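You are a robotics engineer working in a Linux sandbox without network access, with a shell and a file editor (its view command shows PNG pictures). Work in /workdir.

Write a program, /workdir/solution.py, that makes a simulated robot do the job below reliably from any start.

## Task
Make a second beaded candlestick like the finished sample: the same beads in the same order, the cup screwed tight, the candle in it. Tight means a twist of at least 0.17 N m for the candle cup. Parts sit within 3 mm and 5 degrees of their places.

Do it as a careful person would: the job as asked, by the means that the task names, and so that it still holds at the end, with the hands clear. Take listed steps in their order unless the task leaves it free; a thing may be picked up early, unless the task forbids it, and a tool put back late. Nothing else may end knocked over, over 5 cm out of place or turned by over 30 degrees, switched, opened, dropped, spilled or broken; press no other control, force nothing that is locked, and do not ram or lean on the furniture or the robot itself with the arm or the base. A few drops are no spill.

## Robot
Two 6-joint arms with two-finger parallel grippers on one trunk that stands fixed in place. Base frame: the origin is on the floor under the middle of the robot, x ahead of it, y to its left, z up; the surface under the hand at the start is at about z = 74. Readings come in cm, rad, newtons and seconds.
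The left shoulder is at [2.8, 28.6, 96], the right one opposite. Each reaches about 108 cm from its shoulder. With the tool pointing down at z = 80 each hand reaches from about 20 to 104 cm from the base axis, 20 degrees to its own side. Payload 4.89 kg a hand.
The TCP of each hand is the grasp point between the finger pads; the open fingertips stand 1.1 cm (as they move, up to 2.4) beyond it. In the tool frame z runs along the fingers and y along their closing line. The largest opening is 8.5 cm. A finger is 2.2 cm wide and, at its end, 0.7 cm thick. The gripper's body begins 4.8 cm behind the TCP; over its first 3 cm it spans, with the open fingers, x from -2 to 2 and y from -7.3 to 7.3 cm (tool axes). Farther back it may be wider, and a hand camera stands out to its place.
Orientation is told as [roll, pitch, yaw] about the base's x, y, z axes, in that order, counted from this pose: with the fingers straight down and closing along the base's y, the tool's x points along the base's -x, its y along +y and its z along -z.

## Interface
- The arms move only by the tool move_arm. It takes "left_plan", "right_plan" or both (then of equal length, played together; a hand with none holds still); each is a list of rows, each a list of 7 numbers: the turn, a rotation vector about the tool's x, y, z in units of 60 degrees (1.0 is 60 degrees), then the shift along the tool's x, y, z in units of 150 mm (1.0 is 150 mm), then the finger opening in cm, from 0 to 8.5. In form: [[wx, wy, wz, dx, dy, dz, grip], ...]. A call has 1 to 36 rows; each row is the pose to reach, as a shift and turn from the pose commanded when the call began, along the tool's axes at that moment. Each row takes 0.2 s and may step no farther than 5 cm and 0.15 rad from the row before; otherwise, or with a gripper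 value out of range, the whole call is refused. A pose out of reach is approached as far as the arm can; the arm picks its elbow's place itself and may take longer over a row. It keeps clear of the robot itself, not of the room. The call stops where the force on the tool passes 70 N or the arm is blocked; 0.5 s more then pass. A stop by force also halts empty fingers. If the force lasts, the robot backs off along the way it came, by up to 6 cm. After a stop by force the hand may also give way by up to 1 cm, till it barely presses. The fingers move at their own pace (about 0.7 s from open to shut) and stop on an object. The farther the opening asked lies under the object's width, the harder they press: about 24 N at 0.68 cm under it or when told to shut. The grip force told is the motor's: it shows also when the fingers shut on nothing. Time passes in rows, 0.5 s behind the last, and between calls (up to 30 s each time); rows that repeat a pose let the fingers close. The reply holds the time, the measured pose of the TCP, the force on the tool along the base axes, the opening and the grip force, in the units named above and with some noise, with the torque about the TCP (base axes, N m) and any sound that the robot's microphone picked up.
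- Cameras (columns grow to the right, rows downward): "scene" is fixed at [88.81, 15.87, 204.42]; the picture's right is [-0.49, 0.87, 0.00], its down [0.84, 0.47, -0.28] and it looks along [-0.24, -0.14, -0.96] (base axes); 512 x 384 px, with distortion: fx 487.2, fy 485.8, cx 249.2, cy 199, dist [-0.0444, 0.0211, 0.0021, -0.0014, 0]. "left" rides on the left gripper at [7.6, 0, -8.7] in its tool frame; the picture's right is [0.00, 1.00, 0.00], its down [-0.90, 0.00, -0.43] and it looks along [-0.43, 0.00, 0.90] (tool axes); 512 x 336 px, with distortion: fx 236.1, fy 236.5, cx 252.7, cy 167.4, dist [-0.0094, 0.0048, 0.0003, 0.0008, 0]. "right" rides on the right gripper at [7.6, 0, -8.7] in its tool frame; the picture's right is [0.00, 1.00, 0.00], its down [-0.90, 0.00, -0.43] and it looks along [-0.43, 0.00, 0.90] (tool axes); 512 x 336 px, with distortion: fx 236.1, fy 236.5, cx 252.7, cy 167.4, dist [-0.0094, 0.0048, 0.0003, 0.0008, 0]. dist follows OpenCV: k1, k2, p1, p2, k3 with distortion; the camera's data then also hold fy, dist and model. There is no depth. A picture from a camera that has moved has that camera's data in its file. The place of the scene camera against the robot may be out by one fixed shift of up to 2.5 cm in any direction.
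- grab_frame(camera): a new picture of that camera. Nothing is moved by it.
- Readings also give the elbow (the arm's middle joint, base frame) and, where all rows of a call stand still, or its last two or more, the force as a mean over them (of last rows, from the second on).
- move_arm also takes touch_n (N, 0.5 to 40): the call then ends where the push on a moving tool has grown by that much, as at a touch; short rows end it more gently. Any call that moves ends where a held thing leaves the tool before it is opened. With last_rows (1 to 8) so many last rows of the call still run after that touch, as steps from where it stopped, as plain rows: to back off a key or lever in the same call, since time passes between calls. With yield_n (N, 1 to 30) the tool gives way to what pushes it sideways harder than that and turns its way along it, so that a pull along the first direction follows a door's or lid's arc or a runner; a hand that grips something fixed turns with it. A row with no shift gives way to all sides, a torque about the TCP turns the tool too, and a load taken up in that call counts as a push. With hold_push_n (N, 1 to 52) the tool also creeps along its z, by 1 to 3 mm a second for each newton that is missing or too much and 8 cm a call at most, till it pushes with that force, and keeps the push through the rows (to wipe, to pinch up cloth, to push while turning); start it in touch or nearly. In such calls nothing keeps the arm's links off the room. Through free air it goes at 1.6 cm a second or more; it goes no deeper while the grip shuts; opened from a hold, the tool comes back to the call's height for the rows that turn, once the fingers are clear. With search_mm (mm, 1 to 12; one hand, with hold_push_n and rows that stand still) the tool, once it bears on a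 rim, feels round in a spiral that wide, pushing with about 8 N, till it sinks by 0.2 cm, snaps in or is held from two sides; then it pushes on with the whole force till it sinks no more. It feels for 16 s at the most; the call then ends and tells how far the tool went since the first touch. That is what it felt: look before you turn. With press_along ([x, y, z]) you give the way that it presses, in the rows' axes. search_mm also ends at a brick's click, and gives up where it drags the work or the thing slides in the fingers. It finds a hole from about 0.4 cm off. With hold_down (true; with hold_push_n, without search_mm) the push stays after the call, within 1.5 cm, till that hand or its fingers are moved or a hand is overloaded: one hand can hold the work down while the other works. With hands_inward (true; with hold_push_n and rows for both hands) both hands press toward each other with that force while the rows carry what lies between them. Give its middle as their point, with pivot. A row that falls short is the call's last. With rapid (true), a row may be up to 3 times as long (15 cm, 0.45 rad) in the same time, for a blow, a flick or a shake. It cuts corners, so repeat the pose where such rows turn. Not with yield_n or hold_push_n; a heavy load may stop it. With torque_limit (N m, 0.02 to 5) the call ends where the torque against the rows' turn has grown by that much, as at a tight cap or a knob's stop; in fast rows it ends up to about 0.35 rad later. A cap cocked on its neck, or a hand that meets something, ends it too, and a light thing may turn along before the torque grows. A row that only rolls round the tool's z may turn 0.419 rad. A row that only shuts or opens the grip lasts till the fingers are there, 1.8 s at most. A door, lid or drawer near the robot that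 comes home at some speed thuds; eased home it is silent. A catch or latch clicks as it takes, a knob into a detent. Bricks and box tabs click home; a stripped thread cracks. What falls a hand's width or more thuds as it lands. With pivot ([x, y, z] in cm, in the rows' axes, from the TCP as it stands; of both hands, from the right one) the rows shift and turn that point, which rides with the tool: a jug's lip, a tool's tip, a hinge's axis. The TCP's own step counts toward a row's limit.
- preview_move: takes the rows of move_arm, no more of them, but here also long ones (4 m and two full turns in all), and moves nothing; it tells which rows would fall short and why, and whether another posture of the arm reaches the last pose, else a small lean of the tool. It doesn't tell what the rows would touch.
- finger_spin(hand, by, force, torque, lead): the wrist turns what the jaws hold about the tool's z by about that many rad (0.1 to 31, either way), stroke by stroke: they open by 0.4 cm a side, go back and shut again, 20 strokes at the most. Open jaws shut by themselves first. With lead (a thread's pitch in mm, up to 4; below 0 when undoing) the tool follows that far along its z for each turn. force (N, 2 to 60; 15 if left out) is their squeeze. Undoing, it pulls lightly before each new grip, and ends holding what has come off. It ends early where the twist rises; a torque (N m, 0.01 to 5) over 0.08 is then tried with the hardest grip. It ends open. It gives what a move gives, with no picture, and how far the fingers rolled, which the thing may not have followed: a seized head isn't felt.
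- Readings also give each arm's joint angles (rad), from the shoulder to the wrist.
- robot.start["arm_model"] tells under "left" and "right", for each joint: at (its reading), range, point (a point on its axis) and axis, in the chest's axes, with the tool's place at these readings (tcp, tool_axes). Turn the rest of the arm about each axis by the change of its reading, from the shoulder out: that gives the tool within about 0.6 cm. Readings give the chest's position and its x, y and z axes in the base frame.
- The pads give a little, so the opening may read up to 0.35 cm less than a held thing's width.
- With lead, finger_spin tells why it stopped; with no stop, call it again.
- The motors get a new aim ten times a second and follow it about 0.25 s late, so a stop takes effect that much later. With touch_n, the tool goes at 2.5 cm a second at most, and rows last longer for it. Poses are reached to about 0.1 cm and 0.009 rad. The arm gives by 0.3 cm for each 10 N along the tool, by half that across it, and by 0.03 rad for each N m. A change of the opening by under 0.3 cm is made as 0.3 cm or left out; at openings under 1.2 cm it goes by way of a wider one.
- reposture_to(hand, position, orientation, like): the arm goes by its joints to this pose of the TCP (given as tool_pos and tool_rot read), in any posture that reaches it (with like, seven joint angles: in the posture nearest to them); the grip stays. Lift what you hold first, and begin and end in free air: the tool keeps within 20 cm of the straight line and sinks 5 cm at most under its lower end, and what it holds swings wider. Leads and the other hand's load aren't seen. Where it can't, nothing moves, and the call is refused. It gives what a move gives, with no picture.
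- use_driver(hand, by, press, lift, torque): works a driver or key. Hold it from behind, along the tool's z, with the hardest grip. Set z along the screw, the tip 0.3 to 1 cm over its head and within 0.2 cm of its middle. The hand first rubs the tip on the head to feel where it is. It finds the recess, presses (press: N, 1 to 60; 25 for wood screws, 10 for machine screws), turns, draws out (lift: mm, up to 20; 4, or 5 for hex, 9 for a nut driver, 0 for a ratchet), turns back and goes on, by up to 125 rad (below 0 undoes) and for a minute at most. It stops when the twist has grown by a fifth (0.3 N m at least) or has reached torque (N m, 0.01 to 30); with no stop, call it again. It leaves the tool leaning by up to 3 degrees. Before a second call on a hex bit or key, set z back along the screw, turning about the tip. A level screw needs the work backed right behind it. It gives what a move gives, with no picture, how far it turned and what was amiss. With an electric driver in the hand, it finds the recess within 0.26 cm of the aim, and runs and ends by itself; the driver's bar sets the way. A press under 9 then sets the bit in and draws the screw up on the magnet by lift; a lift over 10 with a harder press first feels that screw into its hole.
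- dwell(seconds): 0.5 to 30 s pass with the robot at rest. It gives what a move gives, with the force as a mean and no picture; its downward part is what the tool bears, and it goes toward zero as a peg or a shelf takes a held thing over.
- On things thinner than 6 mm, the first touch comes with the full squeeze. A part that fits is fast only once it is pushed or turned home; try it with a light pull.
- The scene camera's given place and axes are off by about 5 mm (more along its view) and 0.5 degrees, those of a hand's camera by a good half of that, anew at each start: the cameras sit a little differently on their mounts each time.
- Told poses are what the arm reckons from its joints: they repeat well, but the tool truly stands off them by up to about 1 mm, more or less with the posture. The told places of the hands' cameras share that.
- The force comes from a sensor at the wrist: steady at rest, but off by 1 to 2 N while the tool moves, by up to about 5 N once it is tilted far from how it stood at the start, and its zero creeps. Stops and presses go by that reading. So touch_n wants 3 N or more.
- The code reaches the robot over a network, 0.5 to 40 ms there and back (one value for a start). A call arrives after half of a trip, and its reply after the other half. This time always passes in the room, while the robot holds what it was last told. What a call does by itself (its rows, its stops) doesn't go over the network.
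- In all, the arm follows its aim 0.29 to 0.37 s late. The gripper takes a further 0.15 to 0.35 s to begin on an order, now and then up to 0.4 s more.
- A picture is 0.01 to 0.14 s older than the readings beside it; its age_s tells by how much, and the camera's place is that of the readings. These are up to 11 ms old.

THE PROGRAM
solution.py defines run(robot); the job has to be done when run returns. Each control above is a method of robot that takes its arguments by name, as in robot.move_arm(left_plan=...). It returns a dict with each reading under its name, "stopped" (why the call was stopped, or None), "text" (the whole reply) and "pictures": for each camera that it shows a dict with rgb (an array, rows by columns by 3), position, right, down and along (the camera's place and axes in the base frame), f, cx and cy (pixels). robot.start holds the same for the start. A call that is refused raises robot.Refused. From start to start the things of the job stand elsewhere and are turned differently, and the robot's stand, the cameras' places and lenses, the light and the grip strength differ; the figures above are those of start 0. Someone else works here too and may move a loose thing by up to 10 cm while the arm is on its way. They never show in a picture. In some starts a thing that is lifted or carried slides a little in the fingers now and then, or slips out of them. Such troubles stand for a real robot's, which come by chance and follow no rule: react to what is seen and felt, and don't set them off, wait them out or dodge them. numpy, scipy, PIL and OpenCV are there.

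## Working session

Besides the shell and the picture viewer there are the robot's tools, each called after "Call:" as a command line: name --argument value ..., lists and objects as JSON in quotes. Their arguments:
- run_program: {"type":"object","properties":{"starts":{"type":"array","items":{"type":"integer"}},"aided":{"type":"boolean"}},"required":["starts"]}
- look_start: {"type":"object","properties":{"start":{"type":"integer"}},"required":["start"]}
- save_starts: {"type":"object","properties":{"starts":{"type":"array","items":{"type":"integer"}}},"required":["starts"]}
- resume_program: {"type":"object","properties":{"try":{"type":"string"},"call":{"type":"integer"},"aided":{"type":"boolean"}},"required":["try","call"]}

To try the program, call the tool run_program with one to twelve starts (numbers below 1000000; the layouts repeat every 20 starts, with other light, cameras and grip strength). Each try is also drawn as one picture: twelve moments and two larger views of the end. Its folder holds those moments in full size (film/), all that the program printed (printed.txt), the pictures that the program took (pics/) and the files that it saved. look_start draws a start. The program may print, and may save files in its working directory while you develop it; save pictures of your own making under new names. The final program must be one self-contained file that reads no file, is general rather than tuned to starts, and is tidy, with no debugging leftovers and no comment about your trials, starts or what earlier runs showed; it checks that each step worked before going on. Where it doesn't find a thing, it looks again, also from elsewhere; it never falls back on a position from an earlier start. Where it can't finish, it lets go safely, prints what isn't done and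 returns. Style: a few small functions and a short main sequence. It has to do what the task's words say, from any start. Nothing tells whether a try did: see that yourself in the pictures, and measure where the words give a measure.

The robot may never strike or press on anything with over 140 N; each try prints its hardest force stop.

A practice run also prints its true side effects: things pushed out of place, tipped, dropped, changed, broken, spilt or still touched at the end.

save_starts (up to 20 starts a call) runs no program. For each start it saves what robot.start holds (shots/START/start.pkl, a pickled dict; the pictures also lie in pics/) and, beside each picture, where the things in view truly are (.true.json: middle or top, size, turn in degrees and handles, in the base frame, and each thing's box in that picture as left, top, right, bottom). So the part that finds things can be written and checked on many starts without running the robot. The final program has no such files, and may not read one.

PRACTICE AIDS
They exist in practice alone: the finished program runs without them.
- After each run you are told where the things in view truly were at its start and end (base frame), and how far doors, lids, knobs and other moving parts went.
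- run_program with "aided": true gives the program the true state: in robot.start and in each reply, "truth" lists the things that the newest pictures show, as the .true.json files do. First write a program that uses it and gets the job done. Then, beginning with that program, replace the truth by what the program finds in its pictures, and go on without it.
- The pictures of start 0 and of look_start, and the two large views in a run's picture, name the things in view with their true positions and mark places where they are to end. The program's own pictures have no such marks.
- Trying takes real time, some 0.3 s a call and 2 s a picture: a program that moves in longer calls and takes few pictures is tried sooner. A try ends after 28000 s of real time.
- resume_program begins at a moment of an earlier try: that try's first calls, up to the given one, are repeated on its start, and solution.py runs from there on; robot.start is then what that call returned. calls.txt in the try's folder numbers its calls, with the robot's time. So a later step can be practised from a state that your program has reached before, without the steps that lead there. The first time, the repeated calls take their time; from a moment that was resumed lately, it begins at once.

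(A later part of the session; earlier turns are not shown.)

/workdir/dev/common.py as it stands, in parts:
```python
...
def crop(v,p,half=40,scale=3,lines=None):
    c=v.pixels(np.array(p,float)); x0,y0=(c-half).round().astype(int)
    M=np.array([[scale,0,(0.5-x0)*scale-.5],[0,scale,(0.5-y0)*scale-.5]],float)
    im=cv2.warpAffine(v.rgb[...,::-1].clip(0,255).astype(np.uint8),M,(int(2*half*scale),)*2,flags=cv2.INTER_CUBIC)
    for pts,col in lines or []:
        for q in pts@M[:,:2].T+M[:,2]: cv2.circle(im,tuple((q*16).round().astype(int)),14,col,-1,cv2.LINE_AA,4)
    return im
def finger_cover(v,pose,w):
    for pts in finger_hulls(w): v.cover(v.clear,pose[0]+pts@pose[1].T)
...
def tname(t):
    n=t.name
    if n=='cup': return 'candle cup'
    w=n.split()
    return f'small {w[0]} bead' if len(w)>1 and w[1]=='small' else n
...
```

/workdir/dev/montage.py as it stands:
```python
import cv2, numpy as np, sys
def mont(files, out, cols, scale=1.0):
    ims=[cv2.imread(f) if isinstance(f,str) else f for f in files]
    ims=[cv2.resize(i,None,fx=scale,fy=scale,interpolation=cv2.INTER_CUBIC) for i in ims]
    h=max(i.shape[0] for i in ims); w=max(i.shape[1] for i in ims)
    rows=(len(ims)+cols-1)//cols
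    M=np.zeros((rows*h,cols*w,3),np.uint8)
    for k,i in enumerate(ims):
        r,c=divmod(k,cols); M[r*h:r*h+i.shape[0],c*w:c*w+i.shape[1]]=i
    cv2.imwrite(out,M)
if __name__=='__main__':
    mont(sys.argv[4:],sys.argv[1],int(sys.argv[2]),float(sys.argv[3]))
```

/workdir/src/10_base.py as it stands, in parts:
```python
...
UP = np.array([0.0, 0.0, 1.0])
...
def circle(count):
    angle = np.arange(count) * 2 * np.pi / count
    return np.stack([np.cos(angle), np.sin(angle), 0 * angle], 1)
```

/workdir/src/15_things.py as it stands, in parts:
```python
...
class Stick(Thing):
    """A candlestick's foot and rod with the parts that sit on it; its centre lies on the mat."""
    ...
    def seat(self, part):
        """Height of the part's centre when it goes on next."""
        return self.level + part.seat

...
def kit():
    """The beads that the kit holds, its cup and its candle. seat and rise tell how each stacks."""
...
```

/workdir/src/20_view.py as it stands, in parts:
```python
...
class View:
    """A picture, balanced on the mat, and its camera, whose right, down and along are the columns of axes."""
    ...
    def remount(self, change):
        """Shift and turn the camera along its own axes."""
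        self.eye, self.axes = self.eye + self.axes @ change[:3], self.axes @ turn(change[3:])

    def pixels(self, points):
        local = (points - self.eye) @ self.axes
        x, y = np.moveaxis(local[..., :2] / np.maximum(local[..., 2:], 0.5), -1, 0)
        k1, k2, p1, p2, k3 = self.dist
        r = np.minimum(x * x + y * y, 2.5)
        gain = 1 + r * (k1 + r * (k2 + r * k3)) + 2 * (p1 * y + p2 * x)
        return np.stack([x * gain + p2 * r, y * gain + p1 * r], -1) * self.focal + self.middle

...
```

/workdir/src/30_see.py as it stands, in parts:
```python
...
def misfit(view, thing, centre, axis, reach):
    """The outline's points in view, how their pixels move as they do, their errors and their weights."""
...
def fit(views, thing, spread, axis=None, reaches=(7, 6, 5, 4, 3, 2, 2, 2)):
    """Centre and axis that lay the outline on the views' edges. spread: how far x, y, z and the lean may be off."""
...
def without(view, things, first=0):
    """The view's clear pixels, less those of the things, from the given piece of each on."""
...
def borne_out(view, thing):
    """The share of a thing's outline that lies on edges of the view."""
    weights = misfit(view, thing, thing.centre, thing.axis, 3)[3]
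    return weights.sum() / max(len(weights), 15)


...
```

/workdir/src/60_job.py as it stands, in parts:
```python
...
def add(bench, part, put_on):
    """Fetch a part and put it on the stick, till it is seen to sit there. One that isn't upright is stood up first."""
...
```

View /workdir/runs/013_start513/film.png

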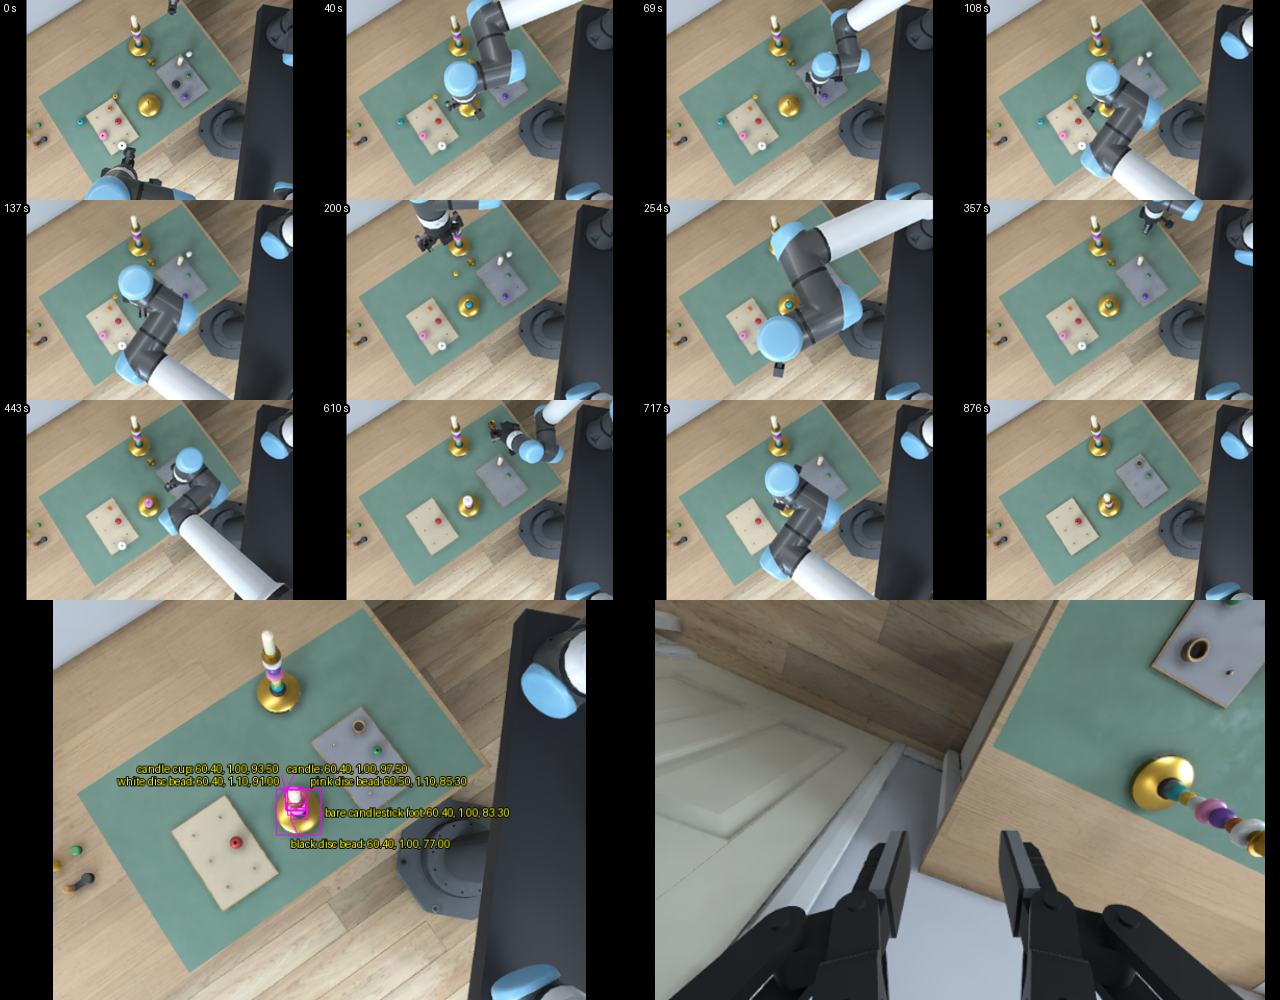

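```bash
cd /workdir && cat > dev/rl.py <<'EOF'
from common import *
import os
def load(run):
    d=glob.glob(f'/workdir/runs/{run}*')[0]; L=pickle.load(open(d+'/log.pkl','rb')); out={}
    files=sorted(f for f in glob.glob(d+'/pics/*.json') if not os.path.basename(f).startswith('000') and 'true' not in f)
    for l,f in zip(L,files): l['file']=f; out[l['pic']]=l
    return out
def view(l,mount='own'):
    j=json.load(open(l['file'])); j=j.get('camera',j); j['rgb']=cv2.imread(l['file'][:-5]+'.png')[...,::-1]
    v=View(j); m=l['mount'] if isinstance(mount,str) else mount
    if m is not None: v.remount(m)
    finger_cover(v,l['pose'],l['w']); return v
def truth(l,t): return np.array(l['truth'][{'foot':'bare candlestick foot','sample':'finished sample candlestick'}.get(t.name) or tname(t)]['centre'],float)
def stick_at(l):
    b,cup,candle=kit(); s=Stick('foot'); s.centre=truth(l,s)*(1,1,0)+74*UP
    for p in [b[k] for k in(0,3,6,9,2,4,7,1)]+[cup,candle]:
        if tname(p) in l['truth'] and norm(truth(l,p)-s.centre-UP*s.seat(p))<.5: s.add(p)
        else: return s,p
    return s,None
def full(v,things,reach=3):
    im=v.rgb[...,::-1].clip(0,255).astype(np.uint8).copy()
    for b in things:
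        pts,sl,e,w=misfit(v,b,b.centre,b.axis,reach)
        for q,x in zip(v.pixels(pts),w): cv2.circle(im,tuple(q.round().astype(int)),1,(0,255,0) if x>.4 else (0,0,255),-1)
    return im
EOF
grep -h "aim FAILED" runs/013*/notes.txt | tr '\n' ';' | sed 's/aim FAILED the stick could not be measured//g'; grep -c "aim FAILED" runs/013*/notes.txt; cat runs/013_start512/pics/$(ls runs/013_start512/pics | sed -n 9p) | head -c 700; echo; grep -B5 -m1 "\], -0.59" runs/013_start517/notes.txt | cut -c1-330;  grep -A8 "did not go on" runs/013_start517/notes.txt | head; grep -A14 "white disc bead DONE" runs/013_start500/notes.txt | cut -c1-200
```

```text
 263.5 c149 p51 ; 468.8 c268 p88 ; 230.1 c126 p42 ; 287.4 c158 p54 ; 564.4 c309 p97 ; 621.3 c341 p109 ; 853.9 c474 p146 ; 912.9 c506 p158 ; 239.5 c134 p50 ; 654.2 c382 p120 ; 605.0 c296 p96 ; 663.4 c329 p108 ;runs/013_start500/notes.txt:2
runs/013_start503/notes.txt:0
runs/013_start508/notes.txt:0
runs/013_start510/notes.txt:0
runs/013_start512/notes.txt:6
runs/013_start513/notes.txt:2
runs/013_start517/notes.txt:0
runs/013_start519/notes.txt:2
{"position": [70.63, 11.28, 111.82], "right": [-0.003, 1.0, 0.0009], "down": [0.7602, 0.0017, 0.6497], "along": [0.6497, 0.0025, -0.7602], "f": 236.1, "cx": 252.7, "cy": 167.4, "fy": 236.5, "dist": [-0.0094, 0.0048, 0.0003, 0.0008, 0], "model": "radial", "age_s": 0.069}
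 381.9 c226 p70 best_grasp ('yaw 7 pitch 0 off', [0.0, 0.0, 1.66])
 384.2 c228 p71 measure ('orange small bead [89.89, 36.46, 75.01] tilt 2.5 err [-0.01, 0.06, 0.11] true tilt 0', [0.93, 0.94])
 384.2 c228 p71 best_grasp ('yaw 7 pitch 0 off', [0.0, 0.0, 1.66])
 391.6 c233 p72 pick_up ('orange small bead [89.97, 36.54, 74.91] tilt 0.1 err [-0.33, -0.06, -3.89] true tilt 12', 'offset', [-0.06, 0.04, 1.66], 'stem', [-0.0, -0.0, -1.0], 2.23)
 397.1 c237 p74 aim ('orange small bead [80.83, 2.35, 96.77] tilt 3.4 err [-0.17, 0.25, 0.37] true tilt 13', 'foot [79.14, 3.0, 74.0] tilt 0.0 err [-0.06, 0.1] true tilt 0', 'offset', [-0.08, 0.01, 1.27], 'stem', [0.04, -0.05, -1.0])
 400.7 c239 p74 feel ([79.03, 3.06, 94.68], -0.59, [0.3, 0.3, 0.8])
 560.0 c320 p102 add white disc bead DONE

 572.7 c325 p104 locate ('right', 'cup [65.06, -25.2, 75.8] tilt 101.9 err [0.06, 0.2, 0.0] true tilt 102', np.float64(1.25), 0.7)
 572.7 c325 p104 best_grasp FAILED no grasp of the cup
 572.7 c325 p104 pick_up FAILED no grasp of the cup
 593.3 c334 p108 locate ('right', 'cup [64.86, -25.29, 75.83] tilt 102.4 err [-0.14, 0.11, 0.03] true tilt 102', np.float64(1.27), 0.68)
 593.3 c334 p108 best_grasp FAILED no grasp of the cup
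 593.3 c334 p108 pick_up FAILED no grasp of the cup
 609.9 c340 p110 locate ('left', 'cup [64.99, -25.4, 75.82] tilt 101.8 err [-0.01, -0.0, 0.02] true tilt 102', np.float64(1.27), 0.72)
 609.9 c340 p110 best_grasp FAILED no grasp of the cup
 609.9 c340 p110 pick_up FAILED no grasp of the cup
 626.0 c346 p112 locate ('right', 'cup [65.09, -25.23, 75.77] tilt 102.4 err [0.09, 0.17, -0.03] true tilt 102', np.float64(1.32), 0.7)
 626.0 c346 p112 best_grasp FAILED no grasp of the cup
 626.0 c346 p112 pick_up FAILED no grasp of the cup
 640.4 c351 p114 locate ('left', 'cup [65.03, -25.44, 75.75] tilt 102.4 err [0.03, -0.04, -0.05] true tilt 102', np.float64(1.32), 0.75)
```

```bash
cd /workdir && cat > dev/t11.py <<'EOF'
from rl import *
ims=[]
for run,p in(('013_start500',51),('013_start500',88),('013_start512',97),('013_start519',96)):
    L=load(run)
    for k in(p-1,p):
        l=L[k]; v=view(l); s,part=stick_at(l); part.centre=truth(l,part); v.clear=without(v,[part])
        s.centre,s.axis=fit([v],s,(.4,.4,.05,.005)); print(run,k,part.name,round(borne_out(v,s),2),s.centre-truth(l,s))
        ims.append(full(v,[s])[:260,100:400])
L=load('013_start517')
for k in(71,72,74):
    l=L[k]; v=view(l); c=truth(l,kit()[0][7]); ims.append(crop(v,c,60,2.15)); print(l['truth']['small orange bead'],(c-l['pose'][0])@l['pose'][1])
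L=load('013_start500'); ims.append(crop(view(L[104]),[65,-25.4,75.8],80,1.6))
mont([cv2.resize(i,(450,390)) for i in ims],'view/a.png',4)
EOF
python3 dev/t11.py
```

```text
013_start500 50 white barrel bead 0.69 [-0.109  0.094 -9.252]
013_start500 51 white barrel bead 0.72 [-0.06   0.101 -9.282]
013_start500 87 orange small bead 0.79 [-0.098  0.107 -9.186]
013_start500 88 orange small bead 0.74 [-0.071  0.08  -9.279]
013_start512 96 purple round bead 0.63 [-0.145 -0.094 -9.221]
013_start512 97 purple round bead 0.64 [-0.15  -0.117 -9.265]
013_start519 95 candle 0.7 [-0.037 -0.075 -9.293]
013_start519 96 candle 0.72 [-0.047 -0.082 -9.293]
{'name': 'small orange bead', 'centre': [89.9, 36.4, 74.9], 'size': [2.3, 2.3, 1.9], 'yaw': 22.0, 'tilt': 0, 'foot_top_z': [74.0, 75.9]} [ 0.039 -0.065  5.8  ]
{'name': 'small orange bead', 'centre': [89.9, 36.5, 75.0], 'size': [2.3, 2.3, 1.9], 'yaw': 21.0, 'tilt': 1, 'foot_top_z': [74.0, 75.9]} [0.009 0.011 1.57 ]
{'name': 'small orange bead', 'centre': [81.0, 2.1, 96.4], 'size': [2.3, 2.3, 1.9], 'yaw': -39.0, 'tilt': 13, 'foot_top_z': [95.1, 97.7]} [-0.381  0.003  1.639]
```

View /workdir/view/a.png

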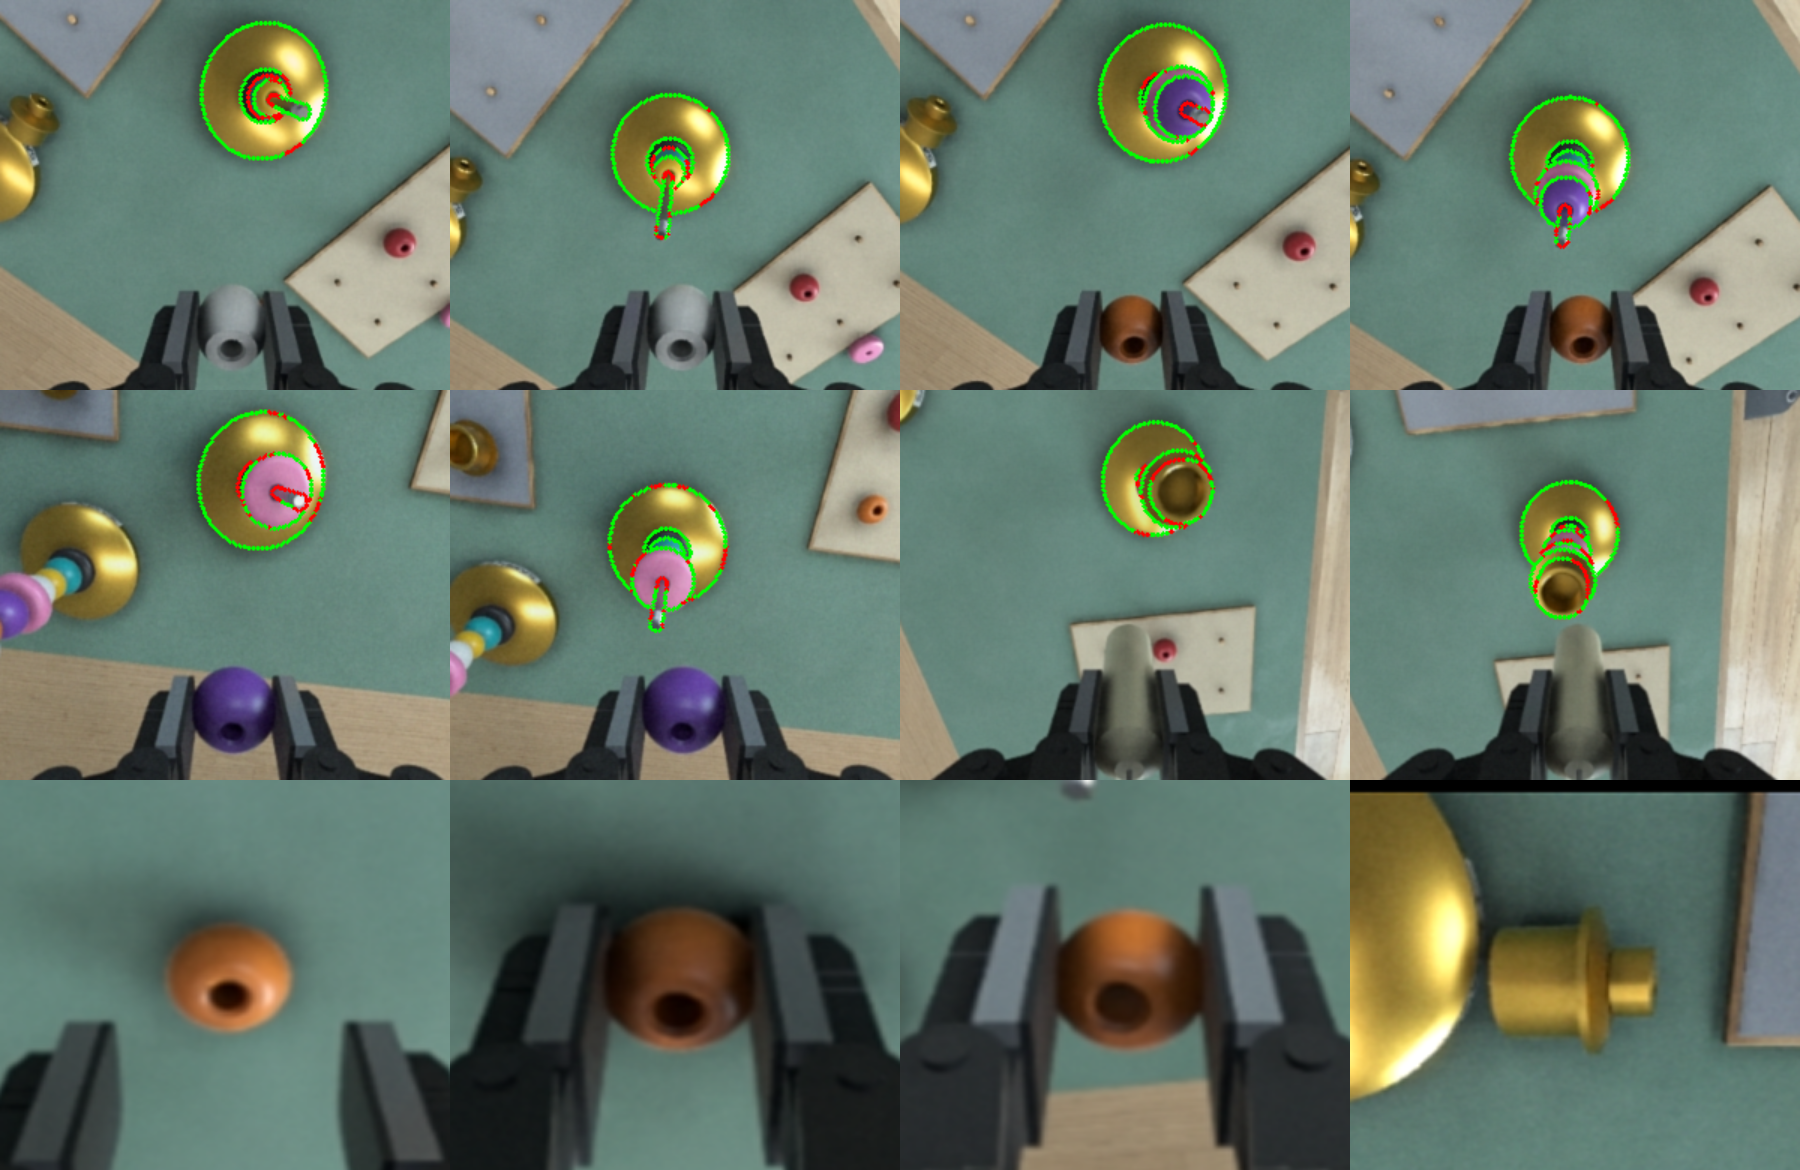

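```bash
cd /workdir && cat src/10_base.py src/15_things.py src/20_view.py
```

```text
from functools import cached_property, lru_cache
from itertools import islice

import cv2
import numpy as np
from numpy.linalg import norm
from scipy.spatial.transform import Rotation

UP = np.array([0.0, 0.0, 1.0])
TOOL_DOWN = np.diag([-1.0, 1.0, -1.0])
OPEN = 8.5
TABLE, BOARD, PEG = 74.0, 74.6, 75.3
SETTLE = 2                      # rows at rest before a picture


class Failed(Exception):
    """A step that could not be done."""


def cheapest(costs, what):
    if not np.isfinite(costs).any():
        raise Failed(f"no {what}")
    return np.argmin(costs)


def unit(v):
    return v / (norm(v, axis=-1, keepdims=True) + 1e-12)


def turn(rotvec):
    return Rotation.from_rotvec(rotvec).as_matrix()


def rotvec(matrix):
    return Rotation.from_matrix(matrix).as_rotvec()


def swing(a, b):
    """The least rotation that turns the direction a to b."""
    axis = np.cross(a, b)
    return turn(unit(axis) * np.arctan2(norm(axis), a @ b))


def apart(a, b):
    """Distance across the table."""
    return norm((a - b)[..., :2], axis=-1)


def dot(a, b):
    return (a * b).sum(-1)


def frame(axis):
    """A rotation whose z is the given axis."""
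    x = unit(np.cross([0, 1, 0] if abs(axis[1]) < 0.9 else [1, 0, 0], axis))
    return np.stack([x, np.cross(axis, x), axis], 1)


def circle(count):
    angle = np.arange(count) * 2 * np.pi / count
    return np.stack([np.cos(angle), np.sin(angle), 0 * angle], 1)


# ---------------------------------------------------------------- things

class Thing:
    """A turned part. pieces are convex profiles of (radius, height), holes the rims of its bores."""

    def __init__(self, name, colour, pieces, holes=(), rests=(0,), width=None, grip_level=None):
        self.name, self.colour, self.holes = name, colour, list(holes)
        self.pieces = [np.array(piece, float) for piece in pieces]
        profile = np.concatenate(self.pieces)
        self.radius, self.bottom, self.top = profile[:, 0].max(), profile[:, 1].min(), profile[:, 1].max()
        self.rests = rests                  # the tilts, in degrees, at which it comes to rest
        self.width = width or 2 * self.radius
        self.grip_level = grip_level        # how far down its axis the fingertips go; None: round its middle
        self.is_bead = name.endswith("bead")
        self.centre, self.axis, self.score = None, UP, 0.0      # score: how surely it was seen there

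    def depth(self, axis):
        """How far its lowest point lies under its centre."""
        radius, height = np.concatenate(self.pieces).T
        return (radius * norm(axis[:2]) - height * axis[2]).max()

    def balls(self):
        """Balls (x, y, z, radius) that cover it."""
        spare = max(0.0, self.top - self.radius / 2)
        return np.array([[*(self.centre + along * self.axis), self.radius] for along in np.linspace(-spare, spare, 5)])

    def cylinders(self):
        """Upright cylinders (x, y, radius, top) that cover it."""
        if self.axis[2] < 0.9:
            return [(x, y, r, z + r) for x, y, z, r in self.balls()]
        return [(*self.centre[:2], piece[:, 0].max(), self.centre[2] + piece[:, 1].max()) for piece in self.pieces]


class Stick(Thing):
    """A candlestick's foot and rod with the parts that sit on it; its centre lies on the mat."""
    DOME, TIP = 2.35, 18.53

    def __init__(self, name, stem=0.28, top=TIP):
        super().__init__(name, "yellow", [[(5.055, 0), (5.055, 1.37), (3, 2), (0.3, self.DOME)],
                                          [(stem, self.DOME), (stem, top - 0.1), (stem - 0.05, top)]])
        self.parts, self.level = [], self.DOME

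    def seat(self, part):
        """Height of the part's centre when it goes on next."""
        return self.level + part.seat

    def add(self, part):
        pieces = [piece + (0, self.seat(part)) for piece in part.pieces]
        self.level += part.rise
        rod = [np.maximum(self.pieces[-1], (0, self.level))] if part.is_bead else []
        self.pieces = self.pieces[:None if self.parts and not self.parts[-1].is_bead else -1] + pieces + rod
        self.top = max(self.top, pieces[-1][:, 1].max())
        self.parts.append(part)


def bead(colour, shape):
    height, half = {"disc": (1.3, [(1.893, 0.26), (1.85, 0.42), (1.72, 0.55), (1.54, 0.6)]),
                    "round": (2.5, [(1.435, 0), (1.41, 0.3), (1.31, 0.6), (1.13, 0.9), (0.84, 1.185)]),
                    "small": (1.9, [(1.138, 0), (1.115, 0.22), (1.05, 0.44), (0.93, 0.66), (0.73, 0.885)]),
                    "barrel": (2.6, [(1.212, 0), (1.19, 0.32), (1.12, 0.63), (1.01, 0.95), (0.85, 1.26)])}[shape]
    end = half[-1][1] - 0.03
    part = Thing(f"{colour} {shape} bead", colour, [half + [(r, -z) for r, z in half]], [(0.38, end), (0.38, -end)],
                 (0, 90))
    part.seat, part.rise = height / 2, height
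    return part


def kit():
    """The beads that the kit holds, its cup and its candle. seat and rise tell how each stacks."""
    beads = [bead(*kind.split()) for kind in (
        "black disc", "white disc", "pink disc", "teal round", "purple round", "red round",
        "yellow small", "orange small", "green small", "white barrel")]
    cup = Thing("cup", "yellow", [[(0.7, -1.8), (0.75, -1.75), (0.75, -0.8)], [(0.75, -0.8), (1.9, -0.45), (1.9, -0.31)],
                                  [(1.44, -0.31), (1.44, 1.7), (1.36, 1.78)]], [(1.135, 1.74), (0.3, -1.8)],
                (0, 102, 180), 2.88, 0.0)
    candle = Thing("candle", "cream", [[(1.05, -4.35), (1.05, 3.06), (0.3, 3.65)]], rests=(0, 90), grip_level=-0.5)
    cup.seat, cup.rise, candle.seat, candle.rise = 1.8, 1.65, 4.35, 8.7
    return beads, cup, candle


# ---------------------------------------------------------------- pictures

MAT_RGB = np.array([100, 133, 123], np.float32)
# red-green and green-blue tint, lightness, spread of the tints, spread of the lightness
COLOURS = {"mat": (-0.080, 0.026, -0.05, 0.014, 0.4), "beige": (0.010, 0.036, 0.3, 0.010, 0.35),
           "grey": (-0.025, -0.022, 0.05, 0.010, 0.25), "wood": (0.050, 0.055, 0.1, 0.020, 0.45),
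           "black": (-0.022, -0.022, -0.75, 0.016, 0.3), "white": (-0.016, 0.000, 0.45, 0.010, 0.3),
           "cream": (-0.011, 0.039, 0.35, 0.009, 0.4), "yellow": (0.066, 0.200, -0.1, 0.040, 0.6),
           "orange": (0.180, 0.130, -0.1, 0.036, 0.5), "red": (0.290, -0.018, -0.3, 0.050, 0.5),
           "pink": (0.115, -0.068, 0.2, 0.026, 0.45), "purple": (0.078, -0.215, -0.15, 0.045, 0.5),
           "teal": (-0.245, -0.017, -0.15, 0.040, 0.5), "green": (-0.205, 0.125, -0.25, 0.040, 0.5)}


def mat_colour(rgb):
    """The mat's colour in a picture: the commonest of its greenish tints."""
    small = cv2.resize(rgb, None, fx=0.25, fy=0.25, interpolation=cv2.INTER_AREA).reshape(-1, 3)
    tone = np.log((small + 2) / MAT_RGB)
    tint = tone[:, [0, 2]] - tone[:, 1:2]
    weight = np.exp(-20 * np.maximum(tint.sum(1), 0)) * (tone[:, 1] > -0.8)
    count = np.histogram2d(*tint.T, bins=40, range=[(-0.4, 0.4)] * 2, weights=weight)[0]
    peak = np.array(np.unravel_index(cv2.GaussianBlur(count, (0, 0), 1).argmax(), count.shape)) * 0.02 - 0.39
    near = (norm(tint - peak, axis=1) < 0.04) & (weight > 0)
    return np.median(small[near], 0) if near.mean() > 0.02 and abs(peak.sum()) < 0.2 else MAT_RGB


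class View:
    """A picture, balanced on the mat, and its camera, whose right, down and along are the columns of axes."""

    def __init__(self, picture):
        rgb = np.asarray(picture["rgb"], np.float32)
        self.rgb = cv2.GaussianBlur(rgb * (MAT_RGB / mat_colour(rgb)), (0, 0), 0.5)
        self.eye = np.array(picture["position"], float)
        self.axes = np.array([picture["right"], picture["down"], picture["along"]], float).T
        self.focal = np.array([picture["f"], picture.get("fy", picture["f"])])
        self.middle = np.array([picture["cx"], picture["cy"]])
        self.dist = np.array(picture.get("dist", np.zeros(5)), float)
        self.clear = np.pad(np.ones(np.subtract(rgb.shape[:2], 6), np.float32), 3)

    def remount(self, change):
        """Shift and turn the camera along its own axes."""
        self.eye, self.axes = self.eye + self.axes @ change[:3], self.axes @ turn(change[3:])

    def pixels(self, points):
        local = (points - self.eye) @ self.axes
        x, y = np.moveaxis(local[..., :2] / np.maximum(local[..., 2:], 0.5), -1, 0)
        k1, k2, p1, p2, k3 = self.dist
        r = np.minimum(x * x + y * y, 2.5)
        gain = 1 + r * (k1 + r * (k2 + r * k3)) + 2 * (p1 * y + p2 * x)
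        return np.stack([x * gain + p2 * r, y * gain + p1 * r], -1) * self.focal + self.middle

    def cover(self, mask, points):
        """Blank the convex hull of the points in a mask."""
        hull = cv2.convexHull(self.pixels(points).round().astype(np.int32))
        cv2.polylines(cv2.fillConvexPoly(mask, hull, 0), [hull], True, 0, 3)

    @cached_property
    def likeness(self):
        """For each colour, how surely each pixel has it."""
        red, green, blue = cv2.split(self.rgb)
        total = red + green + blue + 30
        a, b, light = (red - green) / total, (green - blue) / total, np.log(total / 386)
        odds = {name: (1 + (((a - a0) ** 2 + (b - b0) ** 2) / tint ** 2 + ((light - light0) / shade) ** 2) / 8) ** -5
                / (tint * shade) for name, (a0, b0, light0, tint, shade) in COLOURS.items()}
        total = sum(odds.values())
        return {name: odd / total for name, odd in odds.items()}

    @cached_property
    def mat_outline(self):
        mat = cv2.morphologyEx(np.uint8(self.likeness["mat"] > 0.9), cv2.MORPH_OPEN, np.ones((9, 9)))
        return cv2.convexHull(cv2.findNonZero(mat)) if mat.any() else np.zeros((1, 1, 2), np.int32)

    def on_mat(self, point):
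        return cv2.pointPolygonTest(self.mat_outline, self.pixels(point).tolist(), True) > -8

    def at(self, image, points):
        return sample(image, self.pixels(points))


def sample(image, pixels):
    """Values of an image between its pixels; zero outside."""
    rows = np.ascontiguousarray(pixels, np.float32).reshape(-1, pixels.shape[-2], 2)
    return cv2.remap(image, rows, None, cv2.INTER_LINEAR).reshape(pixels.shape[:-1] + image.shape[2:])
```

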